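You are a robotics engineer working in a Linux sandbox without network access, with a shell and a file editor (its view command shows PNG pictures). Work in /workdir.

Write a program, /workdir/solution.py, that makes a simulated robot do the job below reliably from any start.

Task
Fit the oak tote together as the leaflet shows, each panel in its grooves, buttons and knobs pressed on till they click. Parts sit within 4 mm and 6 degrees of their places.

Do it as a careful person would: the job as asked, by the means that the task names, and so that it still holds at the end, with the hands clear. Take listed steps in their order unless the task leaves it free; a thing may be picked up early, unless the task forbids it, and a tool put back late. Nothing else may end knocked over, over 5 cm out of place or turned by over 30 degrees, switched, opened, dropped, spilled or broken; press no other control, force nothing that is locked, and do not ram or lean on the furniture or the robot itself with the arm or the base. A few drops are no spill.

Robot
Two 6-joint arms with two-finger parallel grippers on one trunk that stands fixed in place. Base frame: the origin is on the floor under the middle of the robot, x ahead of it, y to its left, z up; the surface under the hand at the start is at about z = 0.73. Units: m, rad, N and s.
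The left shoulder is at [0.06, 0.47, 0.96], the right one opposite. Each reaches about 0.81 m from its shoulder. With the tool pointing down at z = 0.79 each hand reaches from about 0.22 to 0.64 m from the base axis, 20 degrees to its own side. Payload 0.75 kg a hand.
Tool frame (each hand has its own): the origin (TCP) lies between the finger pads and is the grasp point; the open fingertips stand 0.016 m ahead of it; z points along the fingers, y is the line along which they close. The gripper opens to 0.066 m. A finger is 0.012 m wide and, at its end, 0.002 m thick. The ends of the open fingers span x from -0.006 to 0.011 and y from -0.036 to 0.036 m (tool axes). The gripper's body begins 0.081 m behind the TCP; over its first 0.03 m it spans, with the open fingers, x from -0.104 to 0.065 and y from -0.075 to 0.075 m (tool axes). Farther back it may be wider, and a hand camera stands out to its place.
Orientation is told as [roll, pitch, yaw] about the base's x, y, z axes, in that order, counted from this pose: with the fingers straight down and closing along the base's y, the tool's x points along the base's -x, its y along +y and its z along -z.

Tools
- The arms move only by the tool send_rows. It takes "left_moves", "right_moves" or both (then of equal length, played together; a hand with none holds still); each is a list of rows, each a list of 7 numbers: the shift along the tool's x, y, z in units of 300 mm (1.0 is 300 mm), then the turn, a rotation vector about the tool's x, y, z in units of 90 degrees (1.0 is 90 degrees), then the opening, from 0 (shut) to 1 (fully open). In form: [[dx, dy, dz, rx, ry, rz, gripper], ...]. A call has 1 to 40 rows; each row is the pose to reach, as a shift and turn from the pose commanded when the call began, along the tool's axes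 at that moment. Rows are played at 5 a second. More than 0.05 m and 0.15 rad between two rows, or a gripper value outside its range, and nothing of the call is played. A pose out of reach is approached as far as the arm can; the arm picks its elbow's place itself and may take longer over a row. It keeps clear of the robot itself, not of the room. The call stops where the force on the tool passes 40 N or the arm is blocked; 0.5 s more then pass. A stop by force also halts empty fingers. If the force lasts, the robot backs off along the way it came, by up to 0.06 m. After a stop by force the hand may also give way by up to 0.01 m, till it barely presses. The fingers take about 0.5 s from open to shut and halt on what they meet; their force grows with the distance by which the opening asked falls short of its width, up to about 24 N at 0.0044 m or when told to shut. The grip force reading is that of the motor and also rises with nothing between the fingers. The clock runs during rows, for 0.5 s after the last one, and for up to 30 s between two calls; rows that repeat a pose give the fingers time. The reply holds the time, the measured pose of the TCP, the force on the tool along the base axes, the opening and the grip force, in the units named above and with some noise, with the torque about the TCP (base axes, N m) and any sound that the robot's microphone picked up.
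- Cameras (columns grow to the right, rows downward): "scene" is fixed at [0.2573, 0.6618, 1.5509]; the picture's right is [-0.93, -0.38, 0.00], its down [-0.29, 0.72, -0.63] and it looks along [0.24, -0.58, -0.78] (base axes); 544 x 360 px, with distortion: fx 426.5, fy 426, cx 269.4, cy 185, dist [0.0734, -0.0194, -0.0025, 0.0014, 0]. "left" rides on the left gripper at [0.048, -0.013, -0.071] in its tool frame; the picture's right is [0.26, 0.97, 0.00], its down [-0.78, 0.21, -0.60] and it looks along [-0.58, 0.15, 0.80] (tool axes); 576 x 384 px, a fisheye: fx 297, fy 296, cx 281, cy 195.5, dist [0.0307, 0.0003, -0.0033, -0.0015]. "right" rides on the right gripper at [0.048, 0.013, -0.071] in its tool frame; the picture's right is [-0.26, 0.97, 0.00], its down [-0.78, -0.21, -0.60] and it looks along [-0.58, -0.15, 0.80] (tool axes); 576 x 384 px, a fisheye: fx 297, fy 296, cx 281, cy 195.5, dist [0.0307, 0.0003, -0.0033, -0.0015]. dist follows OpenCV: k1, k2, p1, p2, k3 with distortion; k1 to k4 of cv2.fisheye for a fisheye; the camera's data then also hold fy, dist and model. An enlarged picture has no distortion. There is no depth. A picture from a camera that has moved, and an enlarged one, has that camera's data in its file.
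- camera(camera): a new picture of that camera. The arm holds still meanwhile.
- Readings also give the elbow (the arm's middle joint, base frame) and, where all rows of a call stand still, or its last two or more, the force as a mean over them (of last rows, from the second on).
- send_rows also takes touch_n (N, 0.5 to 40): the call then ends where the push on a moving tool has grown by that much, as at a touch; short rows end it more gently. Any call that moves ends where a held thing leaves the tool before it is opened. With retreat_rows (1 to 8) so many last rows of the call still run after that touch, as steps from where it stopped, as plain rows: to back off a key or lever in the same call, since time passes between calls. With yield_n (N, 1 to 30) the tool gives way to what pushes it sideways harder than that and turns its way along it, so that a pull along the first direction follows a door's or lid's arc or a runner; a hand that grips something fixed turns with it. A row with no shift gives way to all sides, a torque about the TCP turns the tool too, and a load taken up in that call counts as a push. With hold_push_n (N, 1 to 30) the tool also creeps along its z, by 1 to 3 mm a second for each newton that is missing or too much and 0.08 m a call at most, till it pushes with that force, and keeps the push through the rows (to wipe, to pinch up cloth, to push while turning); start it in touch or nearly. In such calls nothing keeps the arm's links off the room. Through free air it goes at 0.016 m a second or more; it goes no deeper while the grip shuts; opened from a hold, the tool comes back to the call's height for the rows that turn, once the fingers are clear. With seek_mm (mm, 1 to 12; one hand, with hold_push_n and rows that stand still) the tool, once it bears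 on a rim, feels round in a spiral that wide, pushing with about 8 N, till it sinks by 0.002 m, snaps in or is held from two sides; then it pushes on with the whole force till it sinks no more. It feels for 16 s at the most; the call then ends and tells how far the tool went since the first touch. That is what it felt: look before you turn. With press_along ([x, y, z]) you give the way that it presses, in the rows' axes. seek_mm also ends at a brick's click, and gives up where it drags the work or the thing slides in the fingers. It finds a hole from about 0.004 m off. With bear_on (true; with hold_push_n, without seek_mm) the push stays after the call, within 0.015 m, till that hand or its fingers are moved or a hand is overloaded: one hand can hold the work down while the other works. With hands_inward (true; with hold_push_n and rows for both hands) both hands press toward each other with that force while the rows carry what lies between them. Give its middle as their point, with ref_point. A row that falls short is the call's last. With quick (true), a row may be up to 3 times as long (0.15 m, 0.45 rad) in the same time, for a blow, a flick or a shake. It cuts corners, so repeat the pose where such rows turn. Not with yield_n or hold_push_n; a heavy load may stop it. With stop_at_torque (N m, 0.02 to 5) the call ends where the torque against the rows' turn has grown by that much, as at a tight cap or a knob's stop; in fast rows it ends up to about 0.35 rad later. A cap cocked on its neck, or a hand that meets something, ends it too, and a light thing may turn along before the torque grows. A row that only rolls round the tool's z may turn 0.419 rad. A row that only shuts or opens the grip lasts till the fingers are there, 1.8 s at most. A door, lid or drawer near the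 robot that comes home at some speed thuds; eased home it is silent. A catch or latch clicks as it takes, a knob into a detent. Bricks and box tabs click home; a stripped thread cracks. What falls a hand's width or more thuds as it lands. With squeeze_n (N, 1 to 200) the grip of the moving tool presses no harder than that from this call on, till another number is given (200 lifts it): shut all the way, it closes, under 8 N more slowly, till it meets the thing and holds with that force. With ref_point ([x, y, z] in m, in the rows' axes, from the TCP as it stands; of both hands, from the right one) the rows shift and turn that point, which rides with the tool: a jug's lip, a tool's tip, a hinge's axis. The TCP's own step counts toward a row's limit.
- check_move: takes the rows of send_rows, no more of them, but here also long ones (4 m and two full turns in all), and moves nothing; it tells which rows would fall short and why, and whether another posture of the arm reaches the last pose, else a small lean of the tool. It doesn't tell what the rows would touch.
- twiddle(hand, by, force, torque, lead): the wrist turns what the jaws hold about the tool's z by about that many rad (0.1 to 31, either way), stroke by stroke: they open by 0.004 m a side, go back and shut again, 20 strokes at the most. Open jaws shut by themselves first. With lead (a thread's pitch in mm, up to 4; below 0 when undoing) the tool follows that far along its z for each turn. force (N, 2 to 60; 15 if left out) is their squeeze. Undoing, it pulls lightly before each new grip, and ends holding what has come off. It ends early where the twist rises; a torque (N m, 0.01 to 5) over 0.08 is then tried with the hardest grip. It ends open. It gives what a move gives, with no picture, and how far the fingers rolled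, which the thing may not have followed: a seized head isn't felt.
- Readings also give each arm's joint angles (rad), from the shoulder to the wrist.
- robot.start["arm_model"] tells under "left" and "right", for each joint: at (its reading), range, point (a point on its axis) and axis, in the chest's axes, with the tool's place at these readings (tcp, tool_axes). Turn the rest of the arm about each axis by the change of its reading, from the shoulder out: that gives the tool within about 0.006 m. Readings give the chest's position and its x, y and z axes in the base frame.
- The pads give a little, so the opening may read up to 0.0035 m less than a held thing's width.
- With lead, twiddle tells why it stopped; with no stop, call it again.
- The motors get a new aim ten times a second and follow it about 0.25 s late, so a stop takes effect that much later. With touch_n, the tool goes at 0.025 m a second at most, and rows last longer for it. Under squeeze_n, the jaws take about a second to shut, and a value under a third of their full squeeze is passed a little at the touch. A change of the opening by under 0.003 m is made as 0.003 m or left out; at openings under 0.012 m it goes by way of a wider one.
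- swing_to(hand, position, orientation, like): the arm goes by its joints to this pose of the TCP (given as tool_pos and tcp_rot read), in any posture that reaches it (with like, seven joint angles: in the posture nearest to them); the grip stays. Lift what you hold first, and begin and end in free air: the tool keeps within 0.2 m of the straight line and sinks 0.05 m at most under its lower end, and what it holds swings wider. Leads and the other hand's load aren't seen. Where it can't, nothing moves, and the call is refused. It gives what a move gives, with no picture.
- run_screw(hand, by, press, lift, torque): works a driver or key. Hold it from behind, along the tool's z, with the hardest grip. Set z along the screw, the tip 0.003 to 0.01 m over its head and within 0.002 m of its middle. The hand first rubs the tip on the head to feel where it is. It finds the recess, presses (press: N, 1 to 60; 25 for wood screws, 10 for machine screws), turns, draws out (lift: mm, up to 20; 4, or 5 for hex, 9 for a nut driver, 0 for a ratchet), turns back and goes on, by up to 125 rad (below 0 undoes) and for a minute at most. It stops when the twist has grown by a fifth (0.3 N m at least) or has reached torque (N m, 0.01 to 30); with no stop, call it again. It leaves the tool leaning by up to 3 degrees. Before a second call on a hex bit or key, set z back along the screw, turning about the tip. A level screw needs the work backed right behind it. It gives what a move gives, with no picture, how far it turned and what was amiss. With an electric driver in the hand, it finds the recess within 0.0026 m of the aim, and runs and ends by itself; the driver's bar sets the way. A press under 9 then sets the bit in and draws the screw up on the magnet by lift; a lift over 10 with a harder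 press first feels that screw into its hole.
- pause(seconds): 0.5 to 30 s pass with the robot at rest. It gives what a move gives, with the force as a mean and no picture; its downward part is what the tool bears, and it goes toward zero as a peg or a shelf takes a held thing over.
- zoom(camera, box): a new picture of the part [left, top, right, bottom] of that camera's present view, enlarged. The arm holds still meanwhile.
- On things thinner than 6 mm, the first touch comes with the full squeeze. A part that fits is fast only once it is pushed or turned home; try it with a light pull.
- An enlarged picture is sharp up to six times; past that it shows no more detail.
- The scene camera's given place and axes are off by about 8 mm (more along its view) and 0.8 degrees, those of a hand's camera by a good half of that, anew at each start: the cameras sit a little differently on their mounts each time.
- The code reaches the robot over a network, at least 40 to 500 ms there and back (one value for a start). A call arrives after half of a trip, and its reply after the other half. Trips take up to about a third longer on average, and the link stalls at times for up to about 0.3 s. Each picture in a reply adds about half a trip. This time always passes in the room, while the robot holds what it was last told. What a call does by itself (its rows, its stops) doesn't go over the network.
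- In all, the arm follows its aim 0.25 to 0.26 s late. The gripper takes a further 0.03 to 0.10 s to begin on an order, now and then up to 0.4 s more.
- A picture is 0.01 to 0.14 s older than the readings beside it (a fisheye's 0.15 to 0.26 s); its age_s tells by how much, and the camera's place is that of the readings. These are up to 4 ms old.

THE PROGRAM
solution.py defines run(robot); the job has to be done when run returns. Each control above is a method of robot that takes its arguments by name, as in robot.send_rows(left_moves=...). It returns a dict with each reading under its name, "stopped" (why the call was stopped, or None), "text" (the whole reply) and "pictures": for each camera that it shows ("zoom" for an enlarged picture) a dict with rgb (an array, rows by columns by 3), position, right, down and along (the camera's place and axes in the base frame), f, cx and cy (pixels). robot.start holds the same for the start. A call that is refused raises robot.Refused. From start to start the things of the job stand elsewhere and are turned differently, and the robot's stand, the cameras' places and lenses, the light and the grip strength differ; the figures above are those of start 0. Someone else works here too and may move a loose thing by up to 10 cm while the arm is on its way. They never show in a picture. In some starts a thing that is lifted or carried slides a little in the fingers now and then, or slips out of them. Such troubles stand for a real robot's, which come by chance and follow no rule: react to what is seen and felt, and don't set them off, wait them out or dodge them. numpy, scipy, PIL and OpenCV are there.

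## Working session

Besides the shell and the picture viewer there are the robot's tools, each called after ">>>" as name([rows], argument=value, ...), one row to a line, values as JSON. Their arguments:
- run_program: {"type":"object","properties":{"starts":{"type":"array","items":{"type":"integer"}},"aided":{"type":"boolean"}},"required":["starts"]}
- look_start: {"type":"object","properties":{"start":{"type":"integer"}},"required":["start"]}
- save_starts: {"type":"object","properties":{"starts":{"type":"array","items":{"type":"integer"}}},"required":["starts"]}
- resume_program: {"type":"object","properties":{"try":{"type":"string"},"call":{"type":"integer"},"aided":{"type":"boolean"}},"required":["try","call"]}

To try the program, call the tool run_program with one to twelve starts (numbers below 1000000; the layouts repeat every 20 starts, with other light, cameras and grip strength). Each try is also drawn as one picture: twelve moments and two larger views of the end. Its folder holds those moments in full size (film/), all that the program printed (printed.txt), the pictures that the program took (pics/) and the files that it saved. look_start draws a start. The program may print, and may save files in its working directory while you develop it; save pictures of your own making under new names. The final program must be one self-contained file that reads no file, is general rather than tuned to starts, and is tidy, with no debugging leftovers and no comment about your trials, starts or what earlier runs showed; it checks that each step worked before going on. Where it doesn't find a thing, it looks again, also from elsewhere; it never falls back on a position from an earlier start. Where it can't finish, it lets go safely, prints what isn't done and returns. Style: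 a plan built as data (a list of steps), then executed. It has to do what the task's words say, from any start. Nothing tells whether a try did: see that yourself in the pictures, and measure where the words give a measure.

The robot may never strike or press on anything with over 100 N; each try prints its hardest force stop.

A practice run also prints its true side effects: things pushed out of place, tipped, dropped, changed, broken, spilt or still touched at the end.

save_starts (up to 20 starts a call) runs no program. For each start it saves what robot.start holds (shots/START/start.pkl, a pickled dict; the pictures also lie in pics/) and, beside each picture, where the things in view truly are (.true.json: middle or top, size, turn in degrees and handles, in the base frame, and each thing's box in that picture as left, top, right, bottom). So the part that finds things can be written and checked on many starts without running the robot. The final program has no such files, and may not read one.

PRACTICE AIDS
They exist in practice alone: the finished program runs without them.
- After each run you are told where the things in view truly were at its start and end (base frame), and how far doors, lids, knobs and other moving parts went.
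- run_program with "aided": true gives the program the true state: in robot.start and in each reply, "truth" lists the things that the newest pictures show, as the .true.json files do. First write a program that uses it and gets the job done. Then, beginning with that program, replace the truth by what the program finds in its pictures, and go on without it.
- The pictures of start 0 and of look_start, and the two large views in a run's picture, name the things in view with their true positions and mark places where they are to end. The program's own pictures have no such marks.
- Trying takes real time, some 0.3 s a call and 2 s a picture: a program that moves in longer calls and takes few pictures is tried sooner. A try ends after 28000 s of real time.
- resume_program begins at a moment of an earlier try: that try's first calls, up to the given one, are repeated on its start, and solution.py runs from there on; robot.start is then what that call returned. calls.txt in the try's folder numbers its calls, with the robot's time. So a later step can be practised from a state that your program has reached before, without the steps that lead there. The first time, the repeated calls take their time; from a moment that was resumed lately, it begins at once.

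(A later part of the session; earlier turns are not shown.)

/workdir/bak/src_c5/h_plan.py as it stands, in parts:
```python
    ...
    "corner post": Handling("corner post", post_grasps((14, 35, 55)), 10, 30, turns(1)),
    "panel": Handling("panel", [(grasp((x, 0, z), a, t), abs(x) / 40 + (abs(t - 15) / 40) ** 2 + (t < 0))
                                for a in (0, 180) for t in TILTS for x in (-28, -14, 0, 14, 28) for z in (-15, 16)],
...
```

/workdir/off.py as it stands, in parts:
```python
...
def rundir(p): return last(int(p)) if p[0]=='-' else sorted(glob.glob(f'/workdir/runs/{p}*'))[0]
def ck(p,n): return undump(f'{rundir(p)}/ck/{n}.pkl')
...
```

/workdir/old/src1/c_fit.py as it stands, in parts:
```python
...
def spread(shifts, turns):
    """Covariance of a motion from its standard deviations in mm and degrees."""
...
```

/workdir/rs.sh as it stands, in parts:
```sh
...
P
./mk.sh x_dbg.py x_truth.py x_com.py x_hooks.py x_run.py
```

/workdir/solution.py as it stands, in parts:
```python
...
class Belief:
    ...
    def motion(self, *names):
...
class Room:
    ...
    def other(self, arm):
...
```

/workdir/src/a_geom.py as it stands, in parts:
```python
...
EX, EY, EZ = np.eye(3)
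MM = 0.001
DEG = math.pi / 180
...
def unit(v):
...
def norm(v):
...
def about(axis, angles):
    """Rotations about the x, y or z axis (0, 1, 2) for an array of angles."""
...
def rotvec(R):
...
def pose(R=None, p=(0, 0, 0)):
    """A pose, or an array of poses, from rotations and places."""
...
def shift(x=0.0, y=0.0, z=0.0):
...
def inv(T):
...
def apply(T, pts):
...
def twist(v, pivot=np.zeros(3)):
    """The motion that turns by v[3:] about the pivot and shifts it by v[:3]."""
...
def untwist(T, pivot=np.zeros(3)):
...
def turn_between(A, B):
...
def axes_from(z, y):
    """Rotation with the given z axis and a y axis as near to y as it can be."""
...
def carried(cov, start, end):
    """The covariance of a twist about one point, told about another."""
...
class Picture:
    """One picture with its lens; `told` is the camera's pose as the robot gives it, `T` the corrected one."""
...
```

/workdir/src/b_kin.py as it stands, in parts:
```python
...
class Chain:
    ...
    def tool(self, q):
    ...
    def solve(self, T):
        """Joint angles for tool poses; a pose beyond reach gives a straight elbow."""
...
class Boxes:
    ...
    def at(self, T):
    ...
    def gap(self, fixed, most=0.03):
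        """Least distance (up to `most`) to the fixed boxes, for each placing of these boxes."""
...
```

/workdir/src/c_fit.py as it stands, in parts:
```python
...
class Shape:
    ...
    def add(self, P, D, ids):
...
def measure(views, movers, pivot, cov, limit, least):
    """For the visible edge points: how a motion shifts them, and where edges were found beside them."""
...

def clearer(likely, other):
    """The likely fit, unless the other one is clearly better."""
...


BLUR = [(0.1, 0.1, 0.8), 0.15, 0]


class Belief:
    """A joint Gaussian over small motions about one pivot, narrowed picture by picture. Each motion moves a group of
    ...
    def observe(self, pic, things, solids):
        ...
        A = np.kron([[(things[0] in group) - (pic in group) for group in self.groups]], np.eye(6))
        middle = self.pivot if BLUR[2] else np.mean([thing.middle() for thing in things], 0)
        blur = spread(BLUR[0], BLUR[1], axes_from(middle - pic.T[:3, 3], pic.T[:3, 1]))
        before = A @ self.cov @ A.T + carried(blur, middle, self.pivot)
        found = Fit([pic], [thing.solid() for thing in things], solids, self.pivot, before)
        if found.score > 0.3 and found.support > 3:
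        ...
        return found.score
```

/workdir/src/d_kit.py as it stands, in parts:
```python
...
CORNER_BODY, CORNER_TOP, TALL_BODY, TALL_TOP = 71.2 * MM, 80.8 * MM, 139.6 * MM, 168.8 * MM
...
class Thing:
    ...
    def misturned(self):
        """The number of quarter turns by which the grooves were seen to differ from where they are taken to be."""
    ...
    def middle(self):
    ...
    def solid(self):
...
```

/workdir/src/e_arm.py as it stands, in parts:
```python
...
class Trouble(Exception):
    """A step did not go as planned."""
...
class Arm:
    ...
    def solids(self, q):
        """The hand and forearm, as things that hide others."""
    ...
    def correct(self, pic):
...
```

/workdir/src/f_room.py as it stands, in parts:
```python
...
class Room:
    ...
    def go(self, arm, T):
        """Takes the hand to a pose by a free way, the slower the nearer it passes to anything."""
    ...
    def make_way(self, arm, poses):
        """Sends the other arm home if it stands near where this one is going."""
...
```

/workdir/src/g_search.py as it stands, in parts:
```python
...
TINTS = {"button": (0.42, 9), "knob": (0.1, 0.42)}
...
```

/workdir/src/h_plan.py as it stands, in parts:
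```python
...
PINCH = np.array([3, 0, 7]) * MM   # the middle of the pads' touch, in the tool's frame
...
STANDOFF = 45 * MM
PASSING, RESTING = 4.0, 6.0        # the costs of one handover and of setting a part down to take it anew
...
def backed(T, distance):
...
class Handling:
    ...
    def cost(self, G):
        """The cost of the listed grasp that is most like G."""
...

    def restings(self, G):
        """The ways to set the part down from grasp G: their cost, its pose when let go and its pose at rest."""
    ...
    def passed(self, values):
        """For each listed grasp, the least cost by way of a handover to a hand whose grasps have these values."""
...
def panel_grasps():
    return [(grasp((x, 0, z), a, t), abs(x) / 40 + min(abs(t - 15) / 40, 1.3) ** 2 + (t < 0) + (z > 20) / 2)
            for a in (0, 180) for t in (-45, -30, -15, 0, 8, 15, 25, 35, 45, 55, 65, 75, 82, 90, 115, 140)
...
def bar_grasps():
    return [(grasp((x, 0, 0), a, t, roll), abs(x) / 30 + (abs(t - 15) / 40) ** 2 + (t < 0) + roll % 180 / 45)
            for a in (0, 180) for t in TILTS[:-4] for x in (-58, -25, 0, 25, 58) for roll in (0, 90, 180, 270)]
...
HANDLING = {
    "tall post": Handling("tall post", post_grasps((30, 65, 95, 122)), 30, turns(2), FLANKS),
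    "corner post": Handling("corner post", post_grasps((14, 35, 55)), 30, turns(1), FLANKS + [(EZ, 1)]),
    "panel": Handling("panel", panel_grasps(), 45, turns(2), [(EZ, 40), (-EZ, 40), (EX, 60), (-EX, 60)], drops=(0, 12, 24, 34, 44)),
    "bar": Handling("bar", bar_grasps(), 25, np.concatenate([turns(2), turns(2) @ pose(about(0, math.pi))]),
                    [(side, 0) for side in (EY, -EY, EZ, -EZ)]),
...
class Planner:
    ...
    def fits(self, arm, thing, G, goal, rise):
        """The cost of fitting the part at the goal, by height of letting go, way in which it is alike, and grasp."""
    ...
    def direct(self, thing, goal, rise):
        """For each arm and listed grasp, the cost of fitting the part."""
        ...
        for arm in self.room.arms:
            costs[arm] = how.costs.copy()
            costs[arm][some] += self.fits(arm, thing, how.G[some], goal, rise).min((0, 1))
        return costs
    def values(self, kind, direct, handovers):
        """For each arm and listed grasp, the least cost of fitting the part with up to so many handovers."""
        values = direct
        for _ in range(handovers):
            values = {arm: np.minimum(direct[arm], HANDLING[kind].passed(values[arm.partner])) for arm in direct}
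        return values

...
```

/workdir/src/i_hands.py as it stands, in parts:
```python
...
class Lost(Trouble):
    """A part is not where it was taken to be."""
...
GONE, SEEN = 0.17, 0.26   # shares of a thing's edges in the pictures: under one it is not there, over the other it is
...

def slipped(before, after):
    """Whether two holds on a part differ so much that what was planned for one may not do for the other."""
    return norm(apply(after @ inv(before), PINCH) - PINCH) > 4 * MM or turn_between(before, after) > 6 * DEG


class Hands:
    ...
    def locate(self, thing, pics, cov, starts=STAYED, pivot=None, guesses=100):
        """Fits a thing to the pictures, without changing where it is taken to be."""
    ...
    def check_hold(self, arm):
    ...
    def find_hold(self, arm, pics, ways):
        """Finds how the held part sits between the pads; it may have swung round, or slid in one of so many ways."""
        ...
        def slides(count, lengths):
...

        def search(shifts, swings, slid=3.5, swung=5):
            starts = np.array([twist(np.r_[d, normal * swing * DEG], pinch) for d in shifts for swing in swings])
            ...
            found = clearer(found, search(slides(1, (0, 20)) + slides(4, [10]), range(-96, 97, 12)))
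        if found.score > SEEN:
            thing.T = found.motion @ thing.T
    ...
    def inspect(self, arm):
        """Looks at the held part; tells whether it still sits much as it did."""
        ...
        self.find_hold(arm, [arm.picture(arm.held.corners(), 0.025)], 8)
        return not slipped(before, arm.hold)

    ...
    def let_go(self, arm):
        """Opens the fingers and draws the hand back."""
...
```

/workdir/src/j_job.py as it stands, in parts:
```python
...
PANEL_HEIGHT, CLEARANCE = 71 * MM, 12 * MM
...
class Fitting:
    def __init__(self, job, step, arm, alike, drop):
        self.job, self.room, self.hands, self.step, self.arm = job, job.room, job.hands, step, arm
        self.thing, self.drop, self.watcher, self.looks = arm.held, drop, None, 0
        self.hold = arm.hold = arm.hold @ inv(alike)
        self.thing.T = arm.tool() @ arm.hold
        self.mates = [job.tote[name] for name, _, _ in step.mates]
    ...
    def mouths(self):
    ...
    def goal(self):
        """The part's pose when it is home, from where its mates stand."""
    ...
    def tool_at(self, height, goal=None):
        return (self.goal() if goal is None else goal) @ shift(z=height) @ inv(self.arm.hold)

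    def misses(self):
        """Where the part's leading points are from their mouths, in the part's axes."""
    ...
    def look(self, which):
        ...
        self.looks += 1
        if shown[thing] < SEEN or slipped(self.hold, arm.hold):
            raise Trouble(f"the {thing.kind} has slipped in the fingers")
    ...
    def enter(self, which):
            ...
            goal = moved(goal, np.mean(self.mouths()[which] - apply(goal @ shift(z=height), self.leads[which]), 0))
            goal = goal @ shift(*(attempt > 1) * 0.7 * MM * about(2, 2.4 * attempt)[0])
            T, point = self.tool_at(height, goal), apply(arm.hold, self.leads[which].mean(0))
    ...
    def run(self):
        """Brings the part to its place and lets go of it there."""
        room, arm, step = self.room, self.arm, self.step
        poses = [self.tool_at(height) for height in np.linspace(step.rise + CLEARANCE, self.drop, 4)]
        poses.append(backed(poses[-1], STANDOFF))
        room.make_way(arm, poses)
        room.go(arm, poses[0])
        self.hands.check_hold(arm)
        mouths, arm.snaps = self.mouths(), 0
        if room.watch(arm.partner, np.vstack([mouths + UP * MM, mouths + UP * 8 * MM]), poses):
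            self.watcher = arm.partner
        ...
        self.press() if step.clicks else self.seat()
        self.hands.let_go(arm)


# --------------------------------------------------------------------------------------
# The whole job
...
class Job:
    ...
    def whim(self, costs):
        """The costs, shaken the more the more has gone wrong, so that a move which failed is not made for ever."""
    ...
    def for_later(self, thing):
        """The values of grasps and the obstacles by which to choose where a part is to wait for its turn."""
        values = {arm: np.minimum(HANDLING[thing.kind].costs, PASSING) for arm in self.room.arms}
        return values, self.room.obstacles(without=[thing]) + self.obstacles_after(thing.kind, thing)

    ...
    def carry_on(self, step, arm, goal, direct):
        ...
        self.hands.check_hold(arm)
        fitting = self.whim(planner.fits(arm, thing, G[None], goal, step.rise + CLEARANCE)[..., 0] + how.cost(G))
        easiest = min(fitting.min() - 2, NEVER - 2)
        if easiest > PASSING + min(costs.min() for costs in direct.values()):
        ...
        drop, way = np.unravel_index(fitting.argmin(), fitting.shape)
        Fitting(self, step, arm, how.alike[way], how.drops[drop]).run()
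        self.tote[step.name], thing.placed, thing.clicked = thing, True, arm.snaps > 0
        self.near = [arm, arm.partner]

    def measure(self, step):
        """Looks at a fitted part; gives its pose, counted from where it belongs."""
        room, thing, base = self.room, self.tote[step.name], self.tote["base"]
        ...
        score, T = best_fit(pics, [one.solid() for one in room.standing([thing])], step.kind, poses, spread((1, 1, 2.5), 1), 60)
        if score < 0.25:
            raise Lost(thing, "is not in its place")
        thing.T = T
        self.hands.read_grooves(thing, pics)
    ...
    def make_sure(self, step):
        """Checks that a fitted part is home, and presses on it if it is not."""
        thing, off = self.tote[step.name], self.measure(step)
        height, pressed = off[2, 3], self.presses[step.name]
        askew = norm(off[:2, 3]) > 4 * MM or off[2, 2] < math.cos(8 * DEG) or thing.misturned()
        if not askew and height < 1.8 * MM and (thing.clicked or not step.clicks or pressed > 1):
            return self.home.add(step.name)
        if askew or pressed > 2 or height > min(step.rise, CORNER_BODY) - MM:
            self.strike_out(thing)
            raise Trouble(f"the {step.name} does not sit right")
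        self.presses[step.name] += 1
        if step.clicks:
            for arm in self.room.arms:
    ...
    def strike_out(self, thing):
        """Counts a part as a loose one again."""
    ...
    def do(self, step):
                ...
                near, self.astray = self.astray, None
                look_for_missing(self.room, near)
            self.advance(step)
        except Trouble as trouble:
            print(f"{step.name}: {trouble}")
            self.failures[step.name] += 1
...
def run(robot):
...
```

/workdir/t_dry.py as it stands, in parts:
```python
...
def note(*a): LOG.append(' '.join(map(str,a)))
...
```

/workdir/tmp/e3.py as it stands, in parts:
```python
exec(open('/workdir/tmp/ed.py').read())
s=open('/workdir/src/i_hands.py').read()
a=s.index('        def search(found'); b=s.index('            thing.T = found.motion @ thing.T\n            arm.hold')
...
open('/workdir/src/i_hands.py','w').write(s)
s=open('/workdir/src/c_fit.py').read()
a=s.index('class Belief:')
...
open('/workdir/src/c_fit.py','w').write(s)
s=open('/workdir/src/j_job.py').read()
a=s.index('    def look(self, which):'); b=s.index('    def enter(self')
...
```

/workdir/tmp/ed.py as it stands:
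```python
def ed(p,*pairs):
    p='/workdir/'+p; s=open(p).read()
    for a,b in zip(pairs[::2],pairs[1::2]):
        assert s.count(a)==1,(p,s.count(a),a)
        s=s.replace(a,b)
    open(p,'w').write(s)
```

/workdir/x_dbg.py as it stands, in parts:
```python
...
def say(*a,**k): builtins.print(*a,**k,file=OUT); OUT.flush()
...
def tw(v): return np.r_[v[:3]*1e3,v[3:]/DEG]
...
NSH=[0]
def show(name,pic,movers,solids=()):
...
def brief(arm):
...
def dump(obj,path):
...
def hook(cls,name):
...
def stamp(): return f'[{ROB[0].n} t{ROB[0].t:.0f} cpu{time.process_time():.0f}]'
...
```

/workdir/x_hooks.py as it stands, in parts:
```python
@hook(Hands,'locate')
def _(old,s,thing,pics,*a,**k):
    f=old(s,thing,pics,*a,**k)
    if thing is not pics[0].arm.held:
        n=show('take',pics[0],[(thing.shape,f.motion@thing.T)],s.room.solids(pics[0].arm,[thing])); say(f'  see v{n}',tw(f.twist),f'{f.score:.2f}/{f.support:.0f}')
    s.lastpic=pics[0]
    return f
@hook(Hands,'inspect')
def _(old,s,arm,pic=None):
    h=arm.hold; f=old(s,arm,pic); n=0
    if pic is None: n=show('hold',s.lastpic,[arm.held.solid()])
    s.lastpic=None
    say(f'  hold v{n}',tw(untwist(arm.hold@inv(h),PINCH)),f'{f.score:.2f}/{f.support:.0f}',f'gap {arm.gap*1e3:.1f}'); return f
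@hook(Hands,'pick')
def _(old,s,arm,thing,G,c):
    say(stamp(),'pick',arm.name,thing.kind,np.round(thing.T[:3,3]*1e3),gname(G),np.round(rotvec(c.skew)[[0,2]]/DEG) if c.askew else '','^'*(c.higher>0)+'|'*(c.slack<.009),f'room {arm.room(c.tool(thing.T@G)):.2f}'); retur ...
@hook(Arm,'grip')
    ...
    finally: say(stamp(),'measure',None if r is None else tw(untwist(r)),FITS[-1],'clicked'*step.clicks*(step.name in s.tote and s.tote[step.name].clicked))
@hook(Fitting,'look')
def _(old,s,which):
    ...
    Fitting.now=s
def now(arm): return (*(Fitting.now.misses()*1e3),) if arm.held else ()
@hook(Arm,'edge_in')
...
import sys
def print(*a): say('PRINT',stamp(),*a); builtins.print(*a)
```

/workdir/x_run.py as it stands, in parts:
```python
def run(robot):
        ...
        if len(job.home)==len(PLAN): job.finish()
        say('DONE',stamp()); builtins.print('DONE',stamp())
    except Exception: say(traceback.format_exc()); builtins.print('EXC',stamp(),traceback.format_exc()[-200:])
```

```bash
cd /workdir && cat > tmp/e4.py <<'E'
exec(open('/workdir/tmp/ed.py').read())
ed('src/c_fit.py','''BLUR = [(0.1, 0.1, 0.8), 0.15, 0]


''','','''        middle = self.pivot if BLUR[2] else np.mean([thing.middle() for thing in things], 0)
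        blur = spread(BLUR[0], BLUR[1], axes_from(middle - pic.T[:3, 3], pic.T[:3, 1]))
        before = A @ self.cov @ A.T + carried(blur, middle, self.pivot)
''','''        before = A @ self.cov @ A.T + spread((0.12, 0.12, 1), 0.2, axes_from(self.pivot - pic.T[:3, 3], pic.T[:3, 1]))
''')
ed('src/j_job.py',"shift(*(attempt > 1) * 0.7 * MM * about(2, 2.4 * attempt)[0])","shift(*0.55 * MM * math.sqrt(max(attempt - 1, 0)) * about(2, 2.4 * attempt)[0])",
'''        """Brings the part to its place and lets go of it there."""
        room, arm, step = self.room, self.arm, self.step
        poses = [self.tool_at(height) for height in np.linspace(step.rise + CLEARANCE, self.drop, 4)]
        poses.append(backed(poses[-1], STANDOFF))
        room.make_way(arm, poses)
        room.go(arm, poses[0])
        self.hands.check_hold(arm)
        mouths, arm.snaps = self.mouths(), 0
''','''        """Brings the part to its place and lets go of it there, unless it slips on the way; tells which it was."""
        room, arm, step = self.room, self.arm, self.step
        higher = self.tool_at(step.rise + CLEARANCE + np.array([20, 10, 0]) * MM)
        poses = [higher[np.argmax(np.minimum(arm.room(higher), 0.05))], *self.tool_at(np.linspace(step.rise, self.drop, 4))]
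        poses.append(backed(poses[-1], STANDOFF))
        room.make_way(arm, poses)
        room.go(arm, poses[0])
        if not self.hands.inspect(arm):
            return False
        mouths, arm.snaps = self.mouths(), 0
''','''        self.hands.let_go(arm)

''','''        self.hands.let_go(arm)
        return True

''',"@ shift(z=height) @ inv(self.arm.hold)","@ pose(None, np.multiply.outer(height, EZ)) @ inv(self.arm.hold)",
'''        Fitting(self, step, arm, how.alike[way], how.drops[drop]).run()
        self.tote[step.name], thing.placed, thing.clicked = thing, True, arm.snaps > 0
        self.near = [arm, arm.partner]
''','''        if Fitting(self, step, arm, how.alike[way], how.drops[drop]).run():
            self.tote[step.name], thing.placed, thing.clicked = thing, True, arm.snaps > 0
            self.near = [arm, arm.partner]
''','''        fitting = self.whim(planner.fits(arm, thing, G[None], goal, step.rise + CLEARANCE)[..., 0] + how.cost(G))
''','''        fitting = self.whim(planner.fits(arm, thing, G[None], goal, step.rise + CLEARANCE)[..., 0] + how.cost(G) + how.risk(G))
''','''        values = {arm: np.minimum(HANDLING[thing.kind].costs, PASSING) for arm in self.room.arms}
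''','''        values = dict.fromkeys(self.room.arms, np.minimum(HANDLING[thing.kind].costs, PASSING))
''','''        """Looks at a fitted part; gives its pose, counted from where it belongs."""''',
'''        """Looks at a fitted part; gives its pose, counted from where it belongs, or None if it does not show."""''',
'''        if score < 0.25:
            raise Lost(thing, "is not in its place")
''','''        self.near = []
        if score < SEEN:
            return None
''','''        thing, off = self.tote[step.name], self.measure(step)
        height, pressed = off[2, 3], self.presses[step.name]
        askew = norm(off[:2, 3]) > 4 * MM or off[2, 2] < math.cos(8 * DEG) or thing.misturned()
        if not askew and height < 1.8 * MM and (thing.clicked or not step.clicks or pressed > 1):
            return self.home.add(step.name)
        if askew or pressed > 2 or height > min(step.rise, CORNER_BODY) - MM:
            self.strike_out(thing)
            raise Trouble(f"the {step.name} does not sit right")
        self.presses[step.name] += 1
''','''        thing, pressed = self.tote[step.name], self.presses[step.name]
        slack = 2 if thing.clicked else 1

        def engaged(off):
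            return (off is not None and norm(off[:2, 3]) < 4 * MM * slack and off[2, 2] > math.cos(8 * DEG * slack)
                    and off[2, 3] < min(step.rise, CORNER_BODY) - MM and not thing.misturned())

        off = self.measure(step)
        if not engaged(off):
            off = self.measure(step)
        if off is None:
            raise Lost(thing, "is not in its place")
        height = off[2, 3]
        if engaged(off) and height < 1.8 * MM * slack and (thing.clicked or not step.clicks or pressed > 1):
            return self.home.add(step.name)
        if not engaged(off) or pressed > 2:
            self.strike_out(thing)
            raise Trouble(f"the {step.name} does not sit right")
        self.presses[step.name] += 1
''','''                look_for_missing(self.room, near)
''','''                look_for_missing(self.room, near)
                for thing in self.room.things:
                    thing.checked = thing.checked or norm(thing.middle() - near) < 3 * MM
''')
ed('src/h_plan.py','''    def restings(self, G):''','''    def risk(self, G):
        """A cost for holding the part near an end, where a little slip would lose it."""
        lo, hi = self.extent.min(0), self.extent.max(0)
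        return 2 * np.sum(((G[..., :3, :3] @ PINCH + G[..., :3, 3] - (lo + hi) / 2) / np.maximum((hi - lo) / 2, 0.015)) ** 2, -1)

    def restings(self, G):''','''            costs[arm] = how.costs.copy()
''','''            costs[arm] = how.costs + how.risk(how.G)
''','''        values = direct
        for _ in range(handovers):
            values = {arm: np.minimum(direct[arm], HANDLING[kind].passed(values[arm.partner])) for arm in direct}
''','''        how, values = HANDLING[kind], direct
        for _ in range(handovers):
            values = {arm: np.minimum(direct[arm], how.risk(how.G) + how.passed(values[arm.partner])) for arm in direct}
''',"abs(x) / 40 + min(abs(t - 15) / 40, 1.3) ** 2 + (t < 0) + (z > 20) / 2)","abs(x) / 60 + min(abs(t - 15) / 40, 1.3) ** 2 + (t < 0))",
"abs(x) / 30 + (abs(t - 15) / 40) ** 2","abs(x) / 40 + (abs(t - 15) / 40) ** 2")
E
python tmp/e4.py; cat t_dry.py
```

```text
# dry run of the plan with an ideal robot: t_dry.py [-v] N...
from off import *
import time, load
V='-v' in sys.argv; LOG=[]
def note(*a): LOG.append(' '.join(map(str,a)))
def follow(s,path,pace=0,learn=0):
    s.q=s.want=np.atleast_2d(path)[-1]
    if s.held: s.held.T=s.tool()@s.hold
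Arm.follow=follow
def grip(s,o,rows=0): s.opening=o; s.gap=o if o else s.pinch
Hands.read_grooves=lambda *a:None
Arm.grip=grip
Arm.picture=lambda s,*a,**k:None
Hands.inspect=lambda s,arm,pic=None:None
Hands.check_hold=lambda s,arm:None
class F: score=1; motion=np.eye(4)
Hands.locate=lambda *a,**k:F
def sight(s,arm,thing):
    for d,sw,t in((.3,0,20),(.19,-40,28),(.19,40,28)):
        b=math.atan2(*(thing.middle()-arm.chain.shoulder)[1::-1]); T=s.room.viewpoint(arm,thing.middle(),d,b+sw*arm.side*DEG,t*DEG)
        if T is None: note('NOVIEW'); continue
        s.room.set_opening(arm,FULL_GAP); s.room.make_way(arm,[T]); s.room.go(arm,T)
    thing.checked=True
Hands.sight=sight
@hook(Hands,'take')
def _(old,s,arm,thing,G,d,c=PLAIN): arm.pinch=HANDLING[thing.kind].width(G); return old(s,arm,thing,G,d,c)
def enter(s,which): s.arm.slide(s.tool_at(s.heights[which[0]]+9*MM)); s.arm.slide(s.tool_at(s.heights[which[0]]-5*MM))
Fitting.enter=enter; Fitting.press=Fitting.seat
def sure(s,step): s.tote[step.name].T=s.tote['base'].T@step.place; s.home.add(step.name)
Job.make_sure=sure
def short(G): z=G[:3,2]; p=apply(G,PINCH)*1e3; return f'({p[0]:.0f},{p[2]:.0f})t{math.degrees(math.acos(-z[2])):.0f}'
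@hook(Hands,'pick')
def _(old,s,arm,thing,G,c):
    r=arm.room(c.tool(thing.T@G)); note(('FETCH '+thing.kind+' ' if job.fetched else '')+arm.name[0].upper()+short(G)+(f' skew{np.round(rotvec(c.skew)[[0,2]]/DEG)}' if c.skew[1,1]<1 else '')+('^' if c.higher else '')+('|' if c.slack<.009 else '')+(f' room{r:.2f}' if r<.05 else '')); return old(s,arm,thing,G,c)
@hook(Hands,'hand_over')
def _(old,s,arm,G,p): note('PASS'+short(G)); return old(s,arm,G,p)
@hook(Hands,'set_down')
def _(old,s,arm,p,r): note(f'REST{np.round(r[:3,3]*1e3).astype(int)}'+('lying' if r[2,2]<.5 else '')+('lean' if turn_between(p,r)>.1 else '')); return old(s,arm,p,r)
@hook(Fitting,'run')
def _(old,s):
    r=min(s.arm.room(s.tool_at(h)) for h in (s.drop,s.step.rise+.012)); g=s.arm.boxes(s.arm.posture(s.tool_at(s.drop)),HANDLING[s.step.kind].opening(inv(s.arm.hold)),False).gap(s.room.obstacles())
    old(s); note('>'+(f' drop{s.drop*1e3:.0f}' if s.drop else '')+(f' room{r:.2f}' if r<.1 else '')+(f' gap{g*1e3:.1f}' if g<.003 else '')+('' if s.watcher else ' NOWATCH'))
load.print=lambda *a:note('!!',*a)
for n in map(int,[a for a in sys.argv[1:] if a!='-v']):
    job,base=undump(f'tmp/found{n}.pkl'); job.home=set(); job.fetched=job.astray=None; job.moves,job.failures,job.presses=Counter(),Counter(),Counter(); job.room.fringe=FRINGE.at(job.room.mat.T); t=time.time(); out=[]
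    for th in job.room.things: th.checked=th.placed=th.clicked=False; th.judged=None; th.signs=np.zeros(4)
    for a in job.room.arms: a.snaps=0
    for k,step in enumerate(PLAN):
        LOG.clear()
        try:
            while step.name not in job.home: job.do(step)
        except Trouble as e: dump((job,step),f'tmp/fail{n}.pkl'); out.append(f'{k}: '+' '.join(LOG[:3])+' FAIL'); break
        line=' '.join(LOG)
        if V or any(w in line for w in('!!','drop','room','REST','NO','gap','skew')) or line.count('PASS')>1: out.append(f'{k}: {line}')
    print(n,f'{time.time()-t:.0f}s',' | '.join(out),flush=True)
```

```bash
cd /workdir && cat > tmp/e5.py <<'E'
exec(open('/workdir/tmp/ed.py').read())
ed('src/j_job.py',"        self.hold = arm.hold = arm.hold @ inv(alike)\n","        arm.hold = arm.hold @ inv(alike)\n",
"self.thing, self.drop, self.watcher, self.looks = arm.held, drop, None, 0","self.thing, self.drop, self.watcher, self.hold, self.looks = arm.held, drop, None, None, 0",
"mouths, arm.snaps = self.mouths(), 0","mouths, self.hold, arm.snaps = self.mouths(), arm.hold, 0",
"slipped(self.hold, arm.hold):","slip(self.hold, arm.hold) > 1.5:",
'''        off = self.measure(step)
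        if not engaged(off):
            off = self.measure(step)
''','''        released, off = thing.T, self.measure(step)
        if not engaged(off):
            thing.T = released
            off = self.measure(step)
''')
ed('src/i_hands.py','''def slipped(before, after):
    """Whether two holds on a part differ so much that what was planned for one may not do for the other."""
    return norm(apply(after @ inv(before), PINCH) - PINCH) > 4 * MM or turn_between(before, after) > 6 * DEG
''','''def slip(before, after):
    """How much two holds on a part differ: from 1 on, what was planned for one may not do for the other."""
    return max(norm(apply(after @ inv(before), PINCH) - PINCH) / (4 * MM), turn_between(before, after) / (6 * DEG))
''',"return not slipped(before, arm.hold)","return slip(before, arm.hold) < 1")
s=open('/workdir/x_hooks.py').read()
a=s.index("@hook(Hands,'locate')"); b=s.index("@hook(Hands,'pick')")
s=s[:a]+'''@hook(Hands,'locate')
def _(old,s,thing,pics,*a,**k):
    f=old(s,thing,pics,*a,**k)
    if thing is not pics[0].arm.held:
        n=show('take',pics[0],[(thing.shape,f.motion@thing.T)],s.room.solids([thing])); say(f'  see v{n}',tw(untwist(f.motion,thing.middle())),f'{f.score:.2f}/{f.support:.0f}')
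    else: HOLDS.append(f)
    return f
HOLDS=[]
@hook(Hands,'find_hold')
def _(old,s,arm,pics,ways):
    h=arm.hold; HOLDS.clear()
    if ways>1: os.makedirs('holds',exist_ok=True); dump((s,arm,pics),f'holds/{NSH[0]+1}.pkl')
    old(s,arm,pics,ways); n=0
    if ways>1: n=show('hold',pics[0],[arm.held.solid()])
    if n or slip(h,arm.hold)>.7: say(f'  hold v{n}','SLIP'*int(slip(h,arm.hold)>1),tw(untwist(arm.hold@inv(h),PINCH)),*[f'{f.score:.2f}/{f.worth:.0f}' for f in HOLDS],f'gap {arm.gap*1e3:.1f}')
'''+s[b:]
a=s.index("@hook(Fitting,'look')"); b=s.index("def now(arm)")
s=s[:a]+'''@hook(Fitting,'reckon')
def _(old,s,pics,pivot):
    T=s.job.tote['base'].T; shown=old(s,pics,pivot); os.makedirs('looks',exist_ok=True); s.pics=pics
    things=[s.thing]+s.mates+[p for p in s.job.tote.values() if p not in s.mates]
    ns=[show(s.step.name,pic,[t.solid() for t in things],s.room.solids(things)) for pic in pics]
    dump(s,f'looks/{ns[0]}.pkl'); s.pics=None
    say(f'  look v{ns}','miss',*(s.misses()*1e3),'rot',rotvec(inv(s.goal())@s.thing.T)/DEG,'sc',np.round(np.array(list(shown.values()))*100).astype(int),'tote',tw(untwist(s.job.tote['base'].T@inv(T),pivot))[:3],brief(s.arm))
    Fitting.now=s; return shown
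'''+s[b:]
open('/workdir/x_hooks.py','w').write(s)
ed('x_run.py',"def print(*a): say('PRINT',stamp(),*a); builtins.print(*a)","NTR=[0]\ndef print(*a): say('PRINT',stamp(),*a); NTR[0]+=1",
"builtins.print('DONE',stamp())","builtins.print('DONE',stamp(),NTR)","traceback.format_exc()[-200:]","NTR,traceback.format_exc()[-90:]")
ed('t_dry.py',"Hands.inspect=lambda s,arm,pic=None:None","Hands.inspect=lambda s,arm:True","    old(s); note('>'","    old(s); note('>'",
"('' if s.watcher else ' NOWATCH'))","('' if s.watcher else ' NOWATCH')); return True","    for a in job.room.arms: a.snaps=0","    for a in job.room.arms: a.snaps=0; a.partner=job.room.arms[a.side>0]")
E
python tmp/e5.py; cat > t_hold.py <<'E'
# t_hold.py RUN start... : the hold search on the pictures taken after picks, with made-up slips
from off import *
import load as L, json
np.set_printoptions(precision=1,suppress=True,linewidth=200)
def cases(run):
    d=rundir(run); calls=open(d+'/calls.txt').readlines(); files=sorted(glob.glob(d+'/pics/*_zoom.json'),key=lambda f:int(os.path.basename(f).split('_')[0]))
    for n in sorted(int(os.path.basename(f)[:-4]) for f in glob.glob(d+'/ck/*.pkl')):
        if 'zoom' not in calls[n-1]: continue
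        job=ck(run,n); l,r=job.room.arms; l.partner,r.partner=r,l
        arm=next((a for a in job.room.arms if a.held),None); k=sum('zoom' in c for c in calls[:n])-1
        if not arm or k>=len(files): continue
        data=json.load(open(files[k])); data['rgb']=cv2.imread(files[k][:-4]+'png')[...,::-1]; p=Picture(data)
        p.arm,p.gap,p.q=arm,arm.gap,arm.chain.solve(p.told@inv(arm.told_mount)); arm.correct(p)
        if np.abs(p.q-arm.q).max()<.02: yield n,job,arm,p
if __name__=='__main__':
  rng=np.random.default_rng(1)
  for st in sys.argv[2:]:
    for n,job,arm,p in cases(f'{sys.argv[1]}_start{st}'):
        h=arm.hold; t=time.time(); job.hands.find_hold(arm,[p],8); t=time.time()-t; h1=arm.hold; out=[]
        if slip(h,h1)>.5: out.append(f'CHANGED {tw(untwist(h1@inv(h),PINCH))} v{show("h",p,[arm.held.solid()])}')
        down=unit(-arm.tool()[2,:3]*(1,0,1))
        for name,v in (('slide',np.r_[down*rng.uniform(5,25)*MM*(.4 if arm.held.kind in TINTS else 1),0,rng.normal()*3*DEG,0]),('swing',np.r_[down*rng.uniform(0,5)*MM,0,rng.choice([-1,1])*rng.uniform(8,70)*DEG,0])):
            arm.hold=inv(twist(v,PINCH))@h1; job.hands.find_hold(arm,[p],8)
            if slip(h1,arm.hold)>.6: out.append(f'{name} {tw(v)[[0,2,4]]} left {tw(untwist(arm.hold@inv(h1),PINCH))[[0,2,4]]}')
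        print(st,n,arm.held.kind,f'{t:.1f}s',*out,flush=True)
E
export OMP_NUM_THREADS=1 OPENBLAS_NUM_THREADS=1; ls runs/027_start20/pics | wc -l; grep -c zoom runs/027_start20/calls.txt; time (python t_hold.py 027 28 20 23 > tmp/o1.txt 2>&1 & python t_hold.py 027 29 27 22 > tmp/o2.txt 2>&1; wait); cat tmp/o1.txt tmp/o2.txt | wc -l;  cat tmp/o1.txt tmp/o2.txt | grep -e CHANGED -e left -e Error | tr -s ' '; cat tmp/o1.txt tmp/o2.txt | awk '{print $NF}' | grep 's$' | sort -n | awk '{a[NR]=$1} END{print a[1],a[int(NR/2)],a[NR]}'
```

```text
1026
510
106
28 93 tall post 1.3s CHANGED [ 0.4 0.1 -6.1 -0. 1.4 0.2] v1 slide [12.2 5.7 -1.6] left [-0.6 -4.4 2.2] swing [ 1.9 0.9 42.1] left [15.3 7. -0.1]
28 133 tall post 4.0s CHANGED [29.8 1.6 -1.5 0.4 0.2 0.8] v2 slide [8. 7.7 1.8] left [-3.9 1.6 -0.6] swing [ 0.5 0.5 -33. ] left [-2.3 0.3 5.8]
28 228 button 1.4s slide [ 6.2 7.6 -8.1] left [-7.2 -6.7 8.1] swing [ 2.3 2.8 -41.6] left [-3.6 -0.6 41.6]
20 104 tall post 1.4s swing [ 2.1 2.2 64.9] left [ 1.6 -2.4 -76.5]
20 140 corner post 1.4s CHANGED [ 1.6 0.1 11.2 0. -7.5 0. ] v3 swing [ 0.6 2.2 -47.8] left [-2.2 -0.1 35.3]
20 287 corner post 1.2s swing [ 0.3 1.3 -60.1] left [ 0.3 -1.7 74. ]
20 313 corner post 0.9s swing [ 1.6 3.4 -58.8] left [ 22. -12.2 61.6]
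20 578 corner post 1.4s swing [ 0.4 0.9 -57.7] left [-3.9 1.3 54.4]
20 703 panel 1.0s swing [ 0.7 0.3 -37.9] left [ 5.7 9.2 -1.7]
20 800 panel 0.9s swing [ 4. 1.9 -48.9] left [ 0.1 -7.8 0.3]
20 891 panel 0.9s swing [ 1.8 0.9 24.3] left [-1.4 1.2 -5.5]
20 1121 button 1.5s slide [ 2.4 7.4 -7.4] left [ 2.4 -4. 4. ]
20 1182 bar 0.8s swing [ 0. 1.4 -27.4] left [-0.9 19.6 70.4]
20 1193 bar 0.8s swing [ -3.7 -1.2 -57.1] left [-1.9 1.8 0.3]
23 74 tall post 1.5s swing [ 1. 1.1 40.6] left [-14.9 -3.4 -41.8]
23 140 corner post 2.1s slide [12.7 17.9 -2.7] left [-1.3 1. 3.8]
23 293 panel 0.4s CHANGED [ 1. -0.8 4.9 -0.4 -0.9 -0.2] v4 swing [ -0.9 3.6 -35.5] left [ 1.4 -5.1 24.7]
23 509 panel 0.6s swing [ 1. 3.8 61.4] left [ 4.6 18.8 -0.7]
23 746 button 0.4s swing [ 0.1 0.9 41.3] left [ 3.4 1. -30.9]
23 781 bar 0.4s swing [ 0.1 4.8 -57.4] left [-8.1 -1.6 46. ]
23 794 bar 0.9s slide [-14.5 11.4 -6.1] left [-3.4 1.9 1.7]
29 235 corner post 1.3s swing [ 1.6 3.4 -38.1] left [-1.7 4.6 54.8]
29 349 corner post 1.8s swing [ 0.8 3. 64.9] left [ 22.1 -9.8 -63. ]
29 392 panel 0.7s CHANGED [12.9 -0.2 5.6 0.1 4.1 -0.9] v1
29 568 panel 1.8s swing [ 0.3 0.9 -57.7] left [ 23.1 -10.8 63.4]
27 82 tall post 1.7s swing [ 1.5 1.1 27.6] left [-1.7 1.9 -9.5]
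27 391 panel 0.5s swing [ 2.2 0.3 30.8] left [-3. -1.3 -9.1]
27 573 panel 0.9s swing [ 0.6 1.3 40.6] left [ 8.4 19.4 -2. ]
27 608 panel 0.5s swing [ 1.8 0.8 26.3] left [ 1.2 -2.7 -4.5]
27 620 panel 0.7s swing [ 1.6 1.2 60.2] left [ 4.1 10.1 -1.5]
27 725 button 0.5s swing [-0. 1.8 47.8] left [ 2.6 0.5 -45.1]
27 924 bar 0.5s CHANGED [-4.2 -0.1 -3.5 0.2 -7.5 0.1] v2 slide [-12.4 -0.5 -8.1] left [4.5 2.8 7.3] swing [ -0.6 -0. -21.8] left [17.2 6.5 24.9]
22 70 tall post 1.4s swing [ 1.3 0.6 56.5] left [ 4.6 23.1 -59.1]
22 81 tall post 1.4s swing [ 3.1 3.7 -56. ] left [ 2.8 0.9 -2. ]
22 110 tall post 1.5s swing [ 0.1 0.1 19.6] left [-1.2 -2.7 1. ]
22 155 corner post 1.5s slide [13. 13.1 -3.5] left [-0.8 1.3 3.8]
22 194 corner post 1.6s swing [ 1.5 3.3 25.1] left [ -5.8 1.4 -11.9]
0.3s 0.9s 4.2sTraceback (most recent call last):
  File "/workdir/tmp/e5.py", line 50, in <module>
    ed('x_run.py',"def print(*a): say('PRINT',stamp(),*a); builtins.print(*a)","NTR=[0]\ndef print(*a): say('PRINT',stamp(),*a); NTR[0]+=1",
    ~~^^^^^^^^^^^^^^^^^^^^^^^^^^^^^^^^^^^^^^^^^^^^^^^^^^^^^^^^^^^^^^^^^^^^^^^^^^^^^^^^^^^^^^^^^^^^^^^^^^^^^^^^^^^^^^^^^^^^^^^^^^^^^^^^^^^^^^
    "builtins.print('DONE',stamp())","builtins.print('DONE',stamp(),NTR)","traceback.format_exc()[-200:]","NTR,traceback.format_exc()[-90:]")
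    ^^^^^^^^^^^^^^^^^^^^^^^^^^^^^^^^^^^^^^^^^^^^^^^^^^^^^^^^^^^^^^^^^^^^^^^^^^^^^^^^^^^^^^^^^^^^^^^^^^^^^^^^^^^^^^^^^^^^^^^^^^^^^^^^^^^^^^^^^
  File "<string>", line 4, in ed
AssertionError: ('/workdir/x_run.py', 0, "def print(*a): say('PRINT',stamp(),*a); builtins.print(*a)")

real	4m13.460s
user	7m50.101s
sys	0m0.590s
```

```bash
cd /workdir && grep -n "def print" x_*.py; cat > tmp/e6.py <<'E'
exec(open('/workdir/tmp/ed.py').read())
ed('x_hooks.py',"def print(*a): say('PRINT',stamp(),*a); builtins.print(*a)","NTR=[0]\ndef print(*a): say('PRINT',stamp(),*a); NTR[0]+=1")
ed('x_run.py',"builtins.print('DONE',stamp())","builtins.print('DONE',stamp(),NTR)","traceback.format_exc()[-200:]","NTR,traceback.format_exc()[-90:]")
ed('t_dry.py',"Hands.inspect=lambda s,arm,pic=None:None","Hands.inspect=lambda s,arm:True",
"('' if s.watcher else ' NOWATCH'))","('' if s.watcher else ' NOWATCH')); return True","    for a in job.room.arms: a.snaps=0","    for a in job.room.arms: a.snaps=0; a.partner=job.room.arms[a.side>0]")
s=open('/workdir/src/i_hands.py').read()
a=s.index('        def search(shifts'); b=s.index('        if found.score > SEEN:')
s=s[:a]+'''        def search(start, shifts, swings, slid=3.5, swung=5):
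            starts = np.array([twist(np.r_[d, normal * swing * DEG], pinch) for d in shifts for swing in swings]) @ start
            gaps = thing.shape.bulk.at(starts @ thing.T).gap(pads)
            cov = spread((slid, 0.4, slid), (0.6, swung, 0.6), tool)
            return self.locate(thing, pics, cov, starts[gaps <= max(7 * MM, gaps.min())], pinch, 80)

        def search_near(start, ways):
            return max(search(start, [np.zeros(3)], (0, -11, 11)), search(start, slides(ways, (7, 14, 21, 28)), [0]), key=worth)

        found = still = search(np.eye(4), [np.zeros(3)], [0], 1.5, 2)
        found = clearer(still, search_near(np.eye(4), ways))
        if found is not still or found.score < 0.4:
            swung = search(np.eye(4), [np.zeros(3), 12 * MM * down], range(-90, 91, 9))
            found = max(found, search_near(found.motion, 8), search_near(swung.motion, 8), key=worth)
            found = clearer(still, search(found.motion, [np.zeros(3)], [0], 1.5, 2))
'''+s[b:]
s=s.replace("found = still = search(","still = search(")
open('/workdir/src/i_hands.py','w').write(s)
ed('src/c_fit.py','''def clearer(likely''','''def worth(found):
    return found.worth


def clearer(likely''')
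E
python tmp/e6.py; sed -i 's/^  rng=np.random.default_rng(1)/  rng=np.random.default_rng(1); L.NSH[0]=10*int(sys.argv[2])/' t_hold.py
export OMP_NUM_THREADS=1 OPENBLAS_NUM_THREADS=1; time (python t_hold.py 027 28 20 23 > tmp/o1.txt 2>&1 & python t_hold.py 027 29 27 22 > tmp/o2.txt 2>&1; wait); cat tmp/o1.txt tmp/o2.txt | wc -l;  cat tmp/o1.txt tmp/o2.txt | grep -e CHANGED -e left -e Error | tr -s ' '; cat tmp/o1.txt tmp/o2.txt | awk '{print $NF}' | grep 's$' | sort -n | awk '{a[NR]=$1} END{print a[1],a[int(NR/2)],a[NR]}'
```

```text
x_hooks.py:95:def print(*a): say('PRINT',stamp(),*a); builtins.print(*a)
106
28 93 tall post 5.9s CHANGED [ 3.6 2.1 0.2 -0.8 -0.6 0.9] v281
28 133 tall post 4.9s CHANGED [25.6 2.9 0.4 -1. -0.2 0.1] v282
28 228 button 1.2s slide [ 6.2 7.6 -8.1] left [-7.2 -6.7 8.1] swing [ 2.3 2.8 -41.6] left [-3.6 -0.6 41.6]
20 140 corner post 5.2s CHANGED [ 1.6 0.1 11.2 -0. -7.5 0. ] v283
20 578 corner post 1.2s swing [ 0.4 0.9 -57.7] left [-3.9 1.3 54.4]
20 703 panel 0.9s swing [ 0.7 0.3 -37.9] left [ 5.7 9.2 -1.7]
20 800 panel 0.6s swing [ 4. 1.9 -48.9] left [-2.9 -3.9 2.3]
20 812 panel 0.9s slide [8.1 5.6 0.6] left [ 5.3 16.8 -1.9] swing [ 0.9 0.6 11.9] left [ 5.3 16.9 -1.9]
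20 903 panel 0.7s swing [ -2.3 2.1 -31.6] left [ 0.4 3.2 -0. ]
20 1121 button 1.7s CHANGED [ 1.9 0.4 -2.9 2.8 4.2 -3.5] v284
20 1182 bar 1.0s swing [ 0. 1.4 -27.4] left [ 3.8 6.3 70.4]
23 140 corner post 1.2s slide [12.7 17.9 -2.7] left [-1.3 1. 3.8]
23 293 panel 1.7s CHANGED [ 0.7 -1.1 6.5 -0.6 -0.8 -0.1] v285
23 509 panel 0.5s slide [ 4.3 15.7 0.5] left [ 4.4 -1. -6.8] swing [ 1. 3.8 61.4] left [ 4.4 -0.6 -6.7]
23 781 bar 0.4s slide [ 0.3 14. -2.2] left [ 0.6 -0.7 3.7] swing [ 0.1 4.8 -57.4] left [ 0.6 -0.8 3.7]
29 392 panel 1.9s CHANGED [13.4 0. 4.7 0.2 3.7 -1. ] v291
27 573 panel 0.9s swing [ 0.6 1.3 40.6] left [ 8.1 19.4 -1.7]
27 620 panel 1.0s swing [ 1.6 1.2 60.2] left [ 4.2 10. -1.6]
27 924 bar 2.5s CHANGED [-4.1 -0.1 -4.7 0.1 -7.1 0.2] v292 swing [ -0.6 -0. -21.8] left [17.6 7.6 24.5]
22 155 corner post 1.2s slide [13. 13.1 -3.5] left [-2.5 0.1 -7.8]
0.3s 0.9s 6.1s
real	7m22.557s
user	14m30.265s
sys	0m0.542s
```

```bash
cd /workdir && python - <<'E'
import cv2,numpy as np
ims=[cv2.imread(f'/workdir/tmp/v{n}.jpg') for n in (281,282,283,284,285,291,292)]
ims=[cv2.resize((255*(cv2.dilate(i,np.ones((1,1)))/255.)**.6).astype(np.uint8),None,fx=.66,fy=.66,interpolation=cv2.INTER_AREA) for i in ims]; ims.append(ims[0]*0)
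cv2.imwrite('/workdir/tmp/a.png',np.vstack([np.hstack(ims[:4]),np.hstack(ims[4:])]))
E
```

```text
(no output)
```

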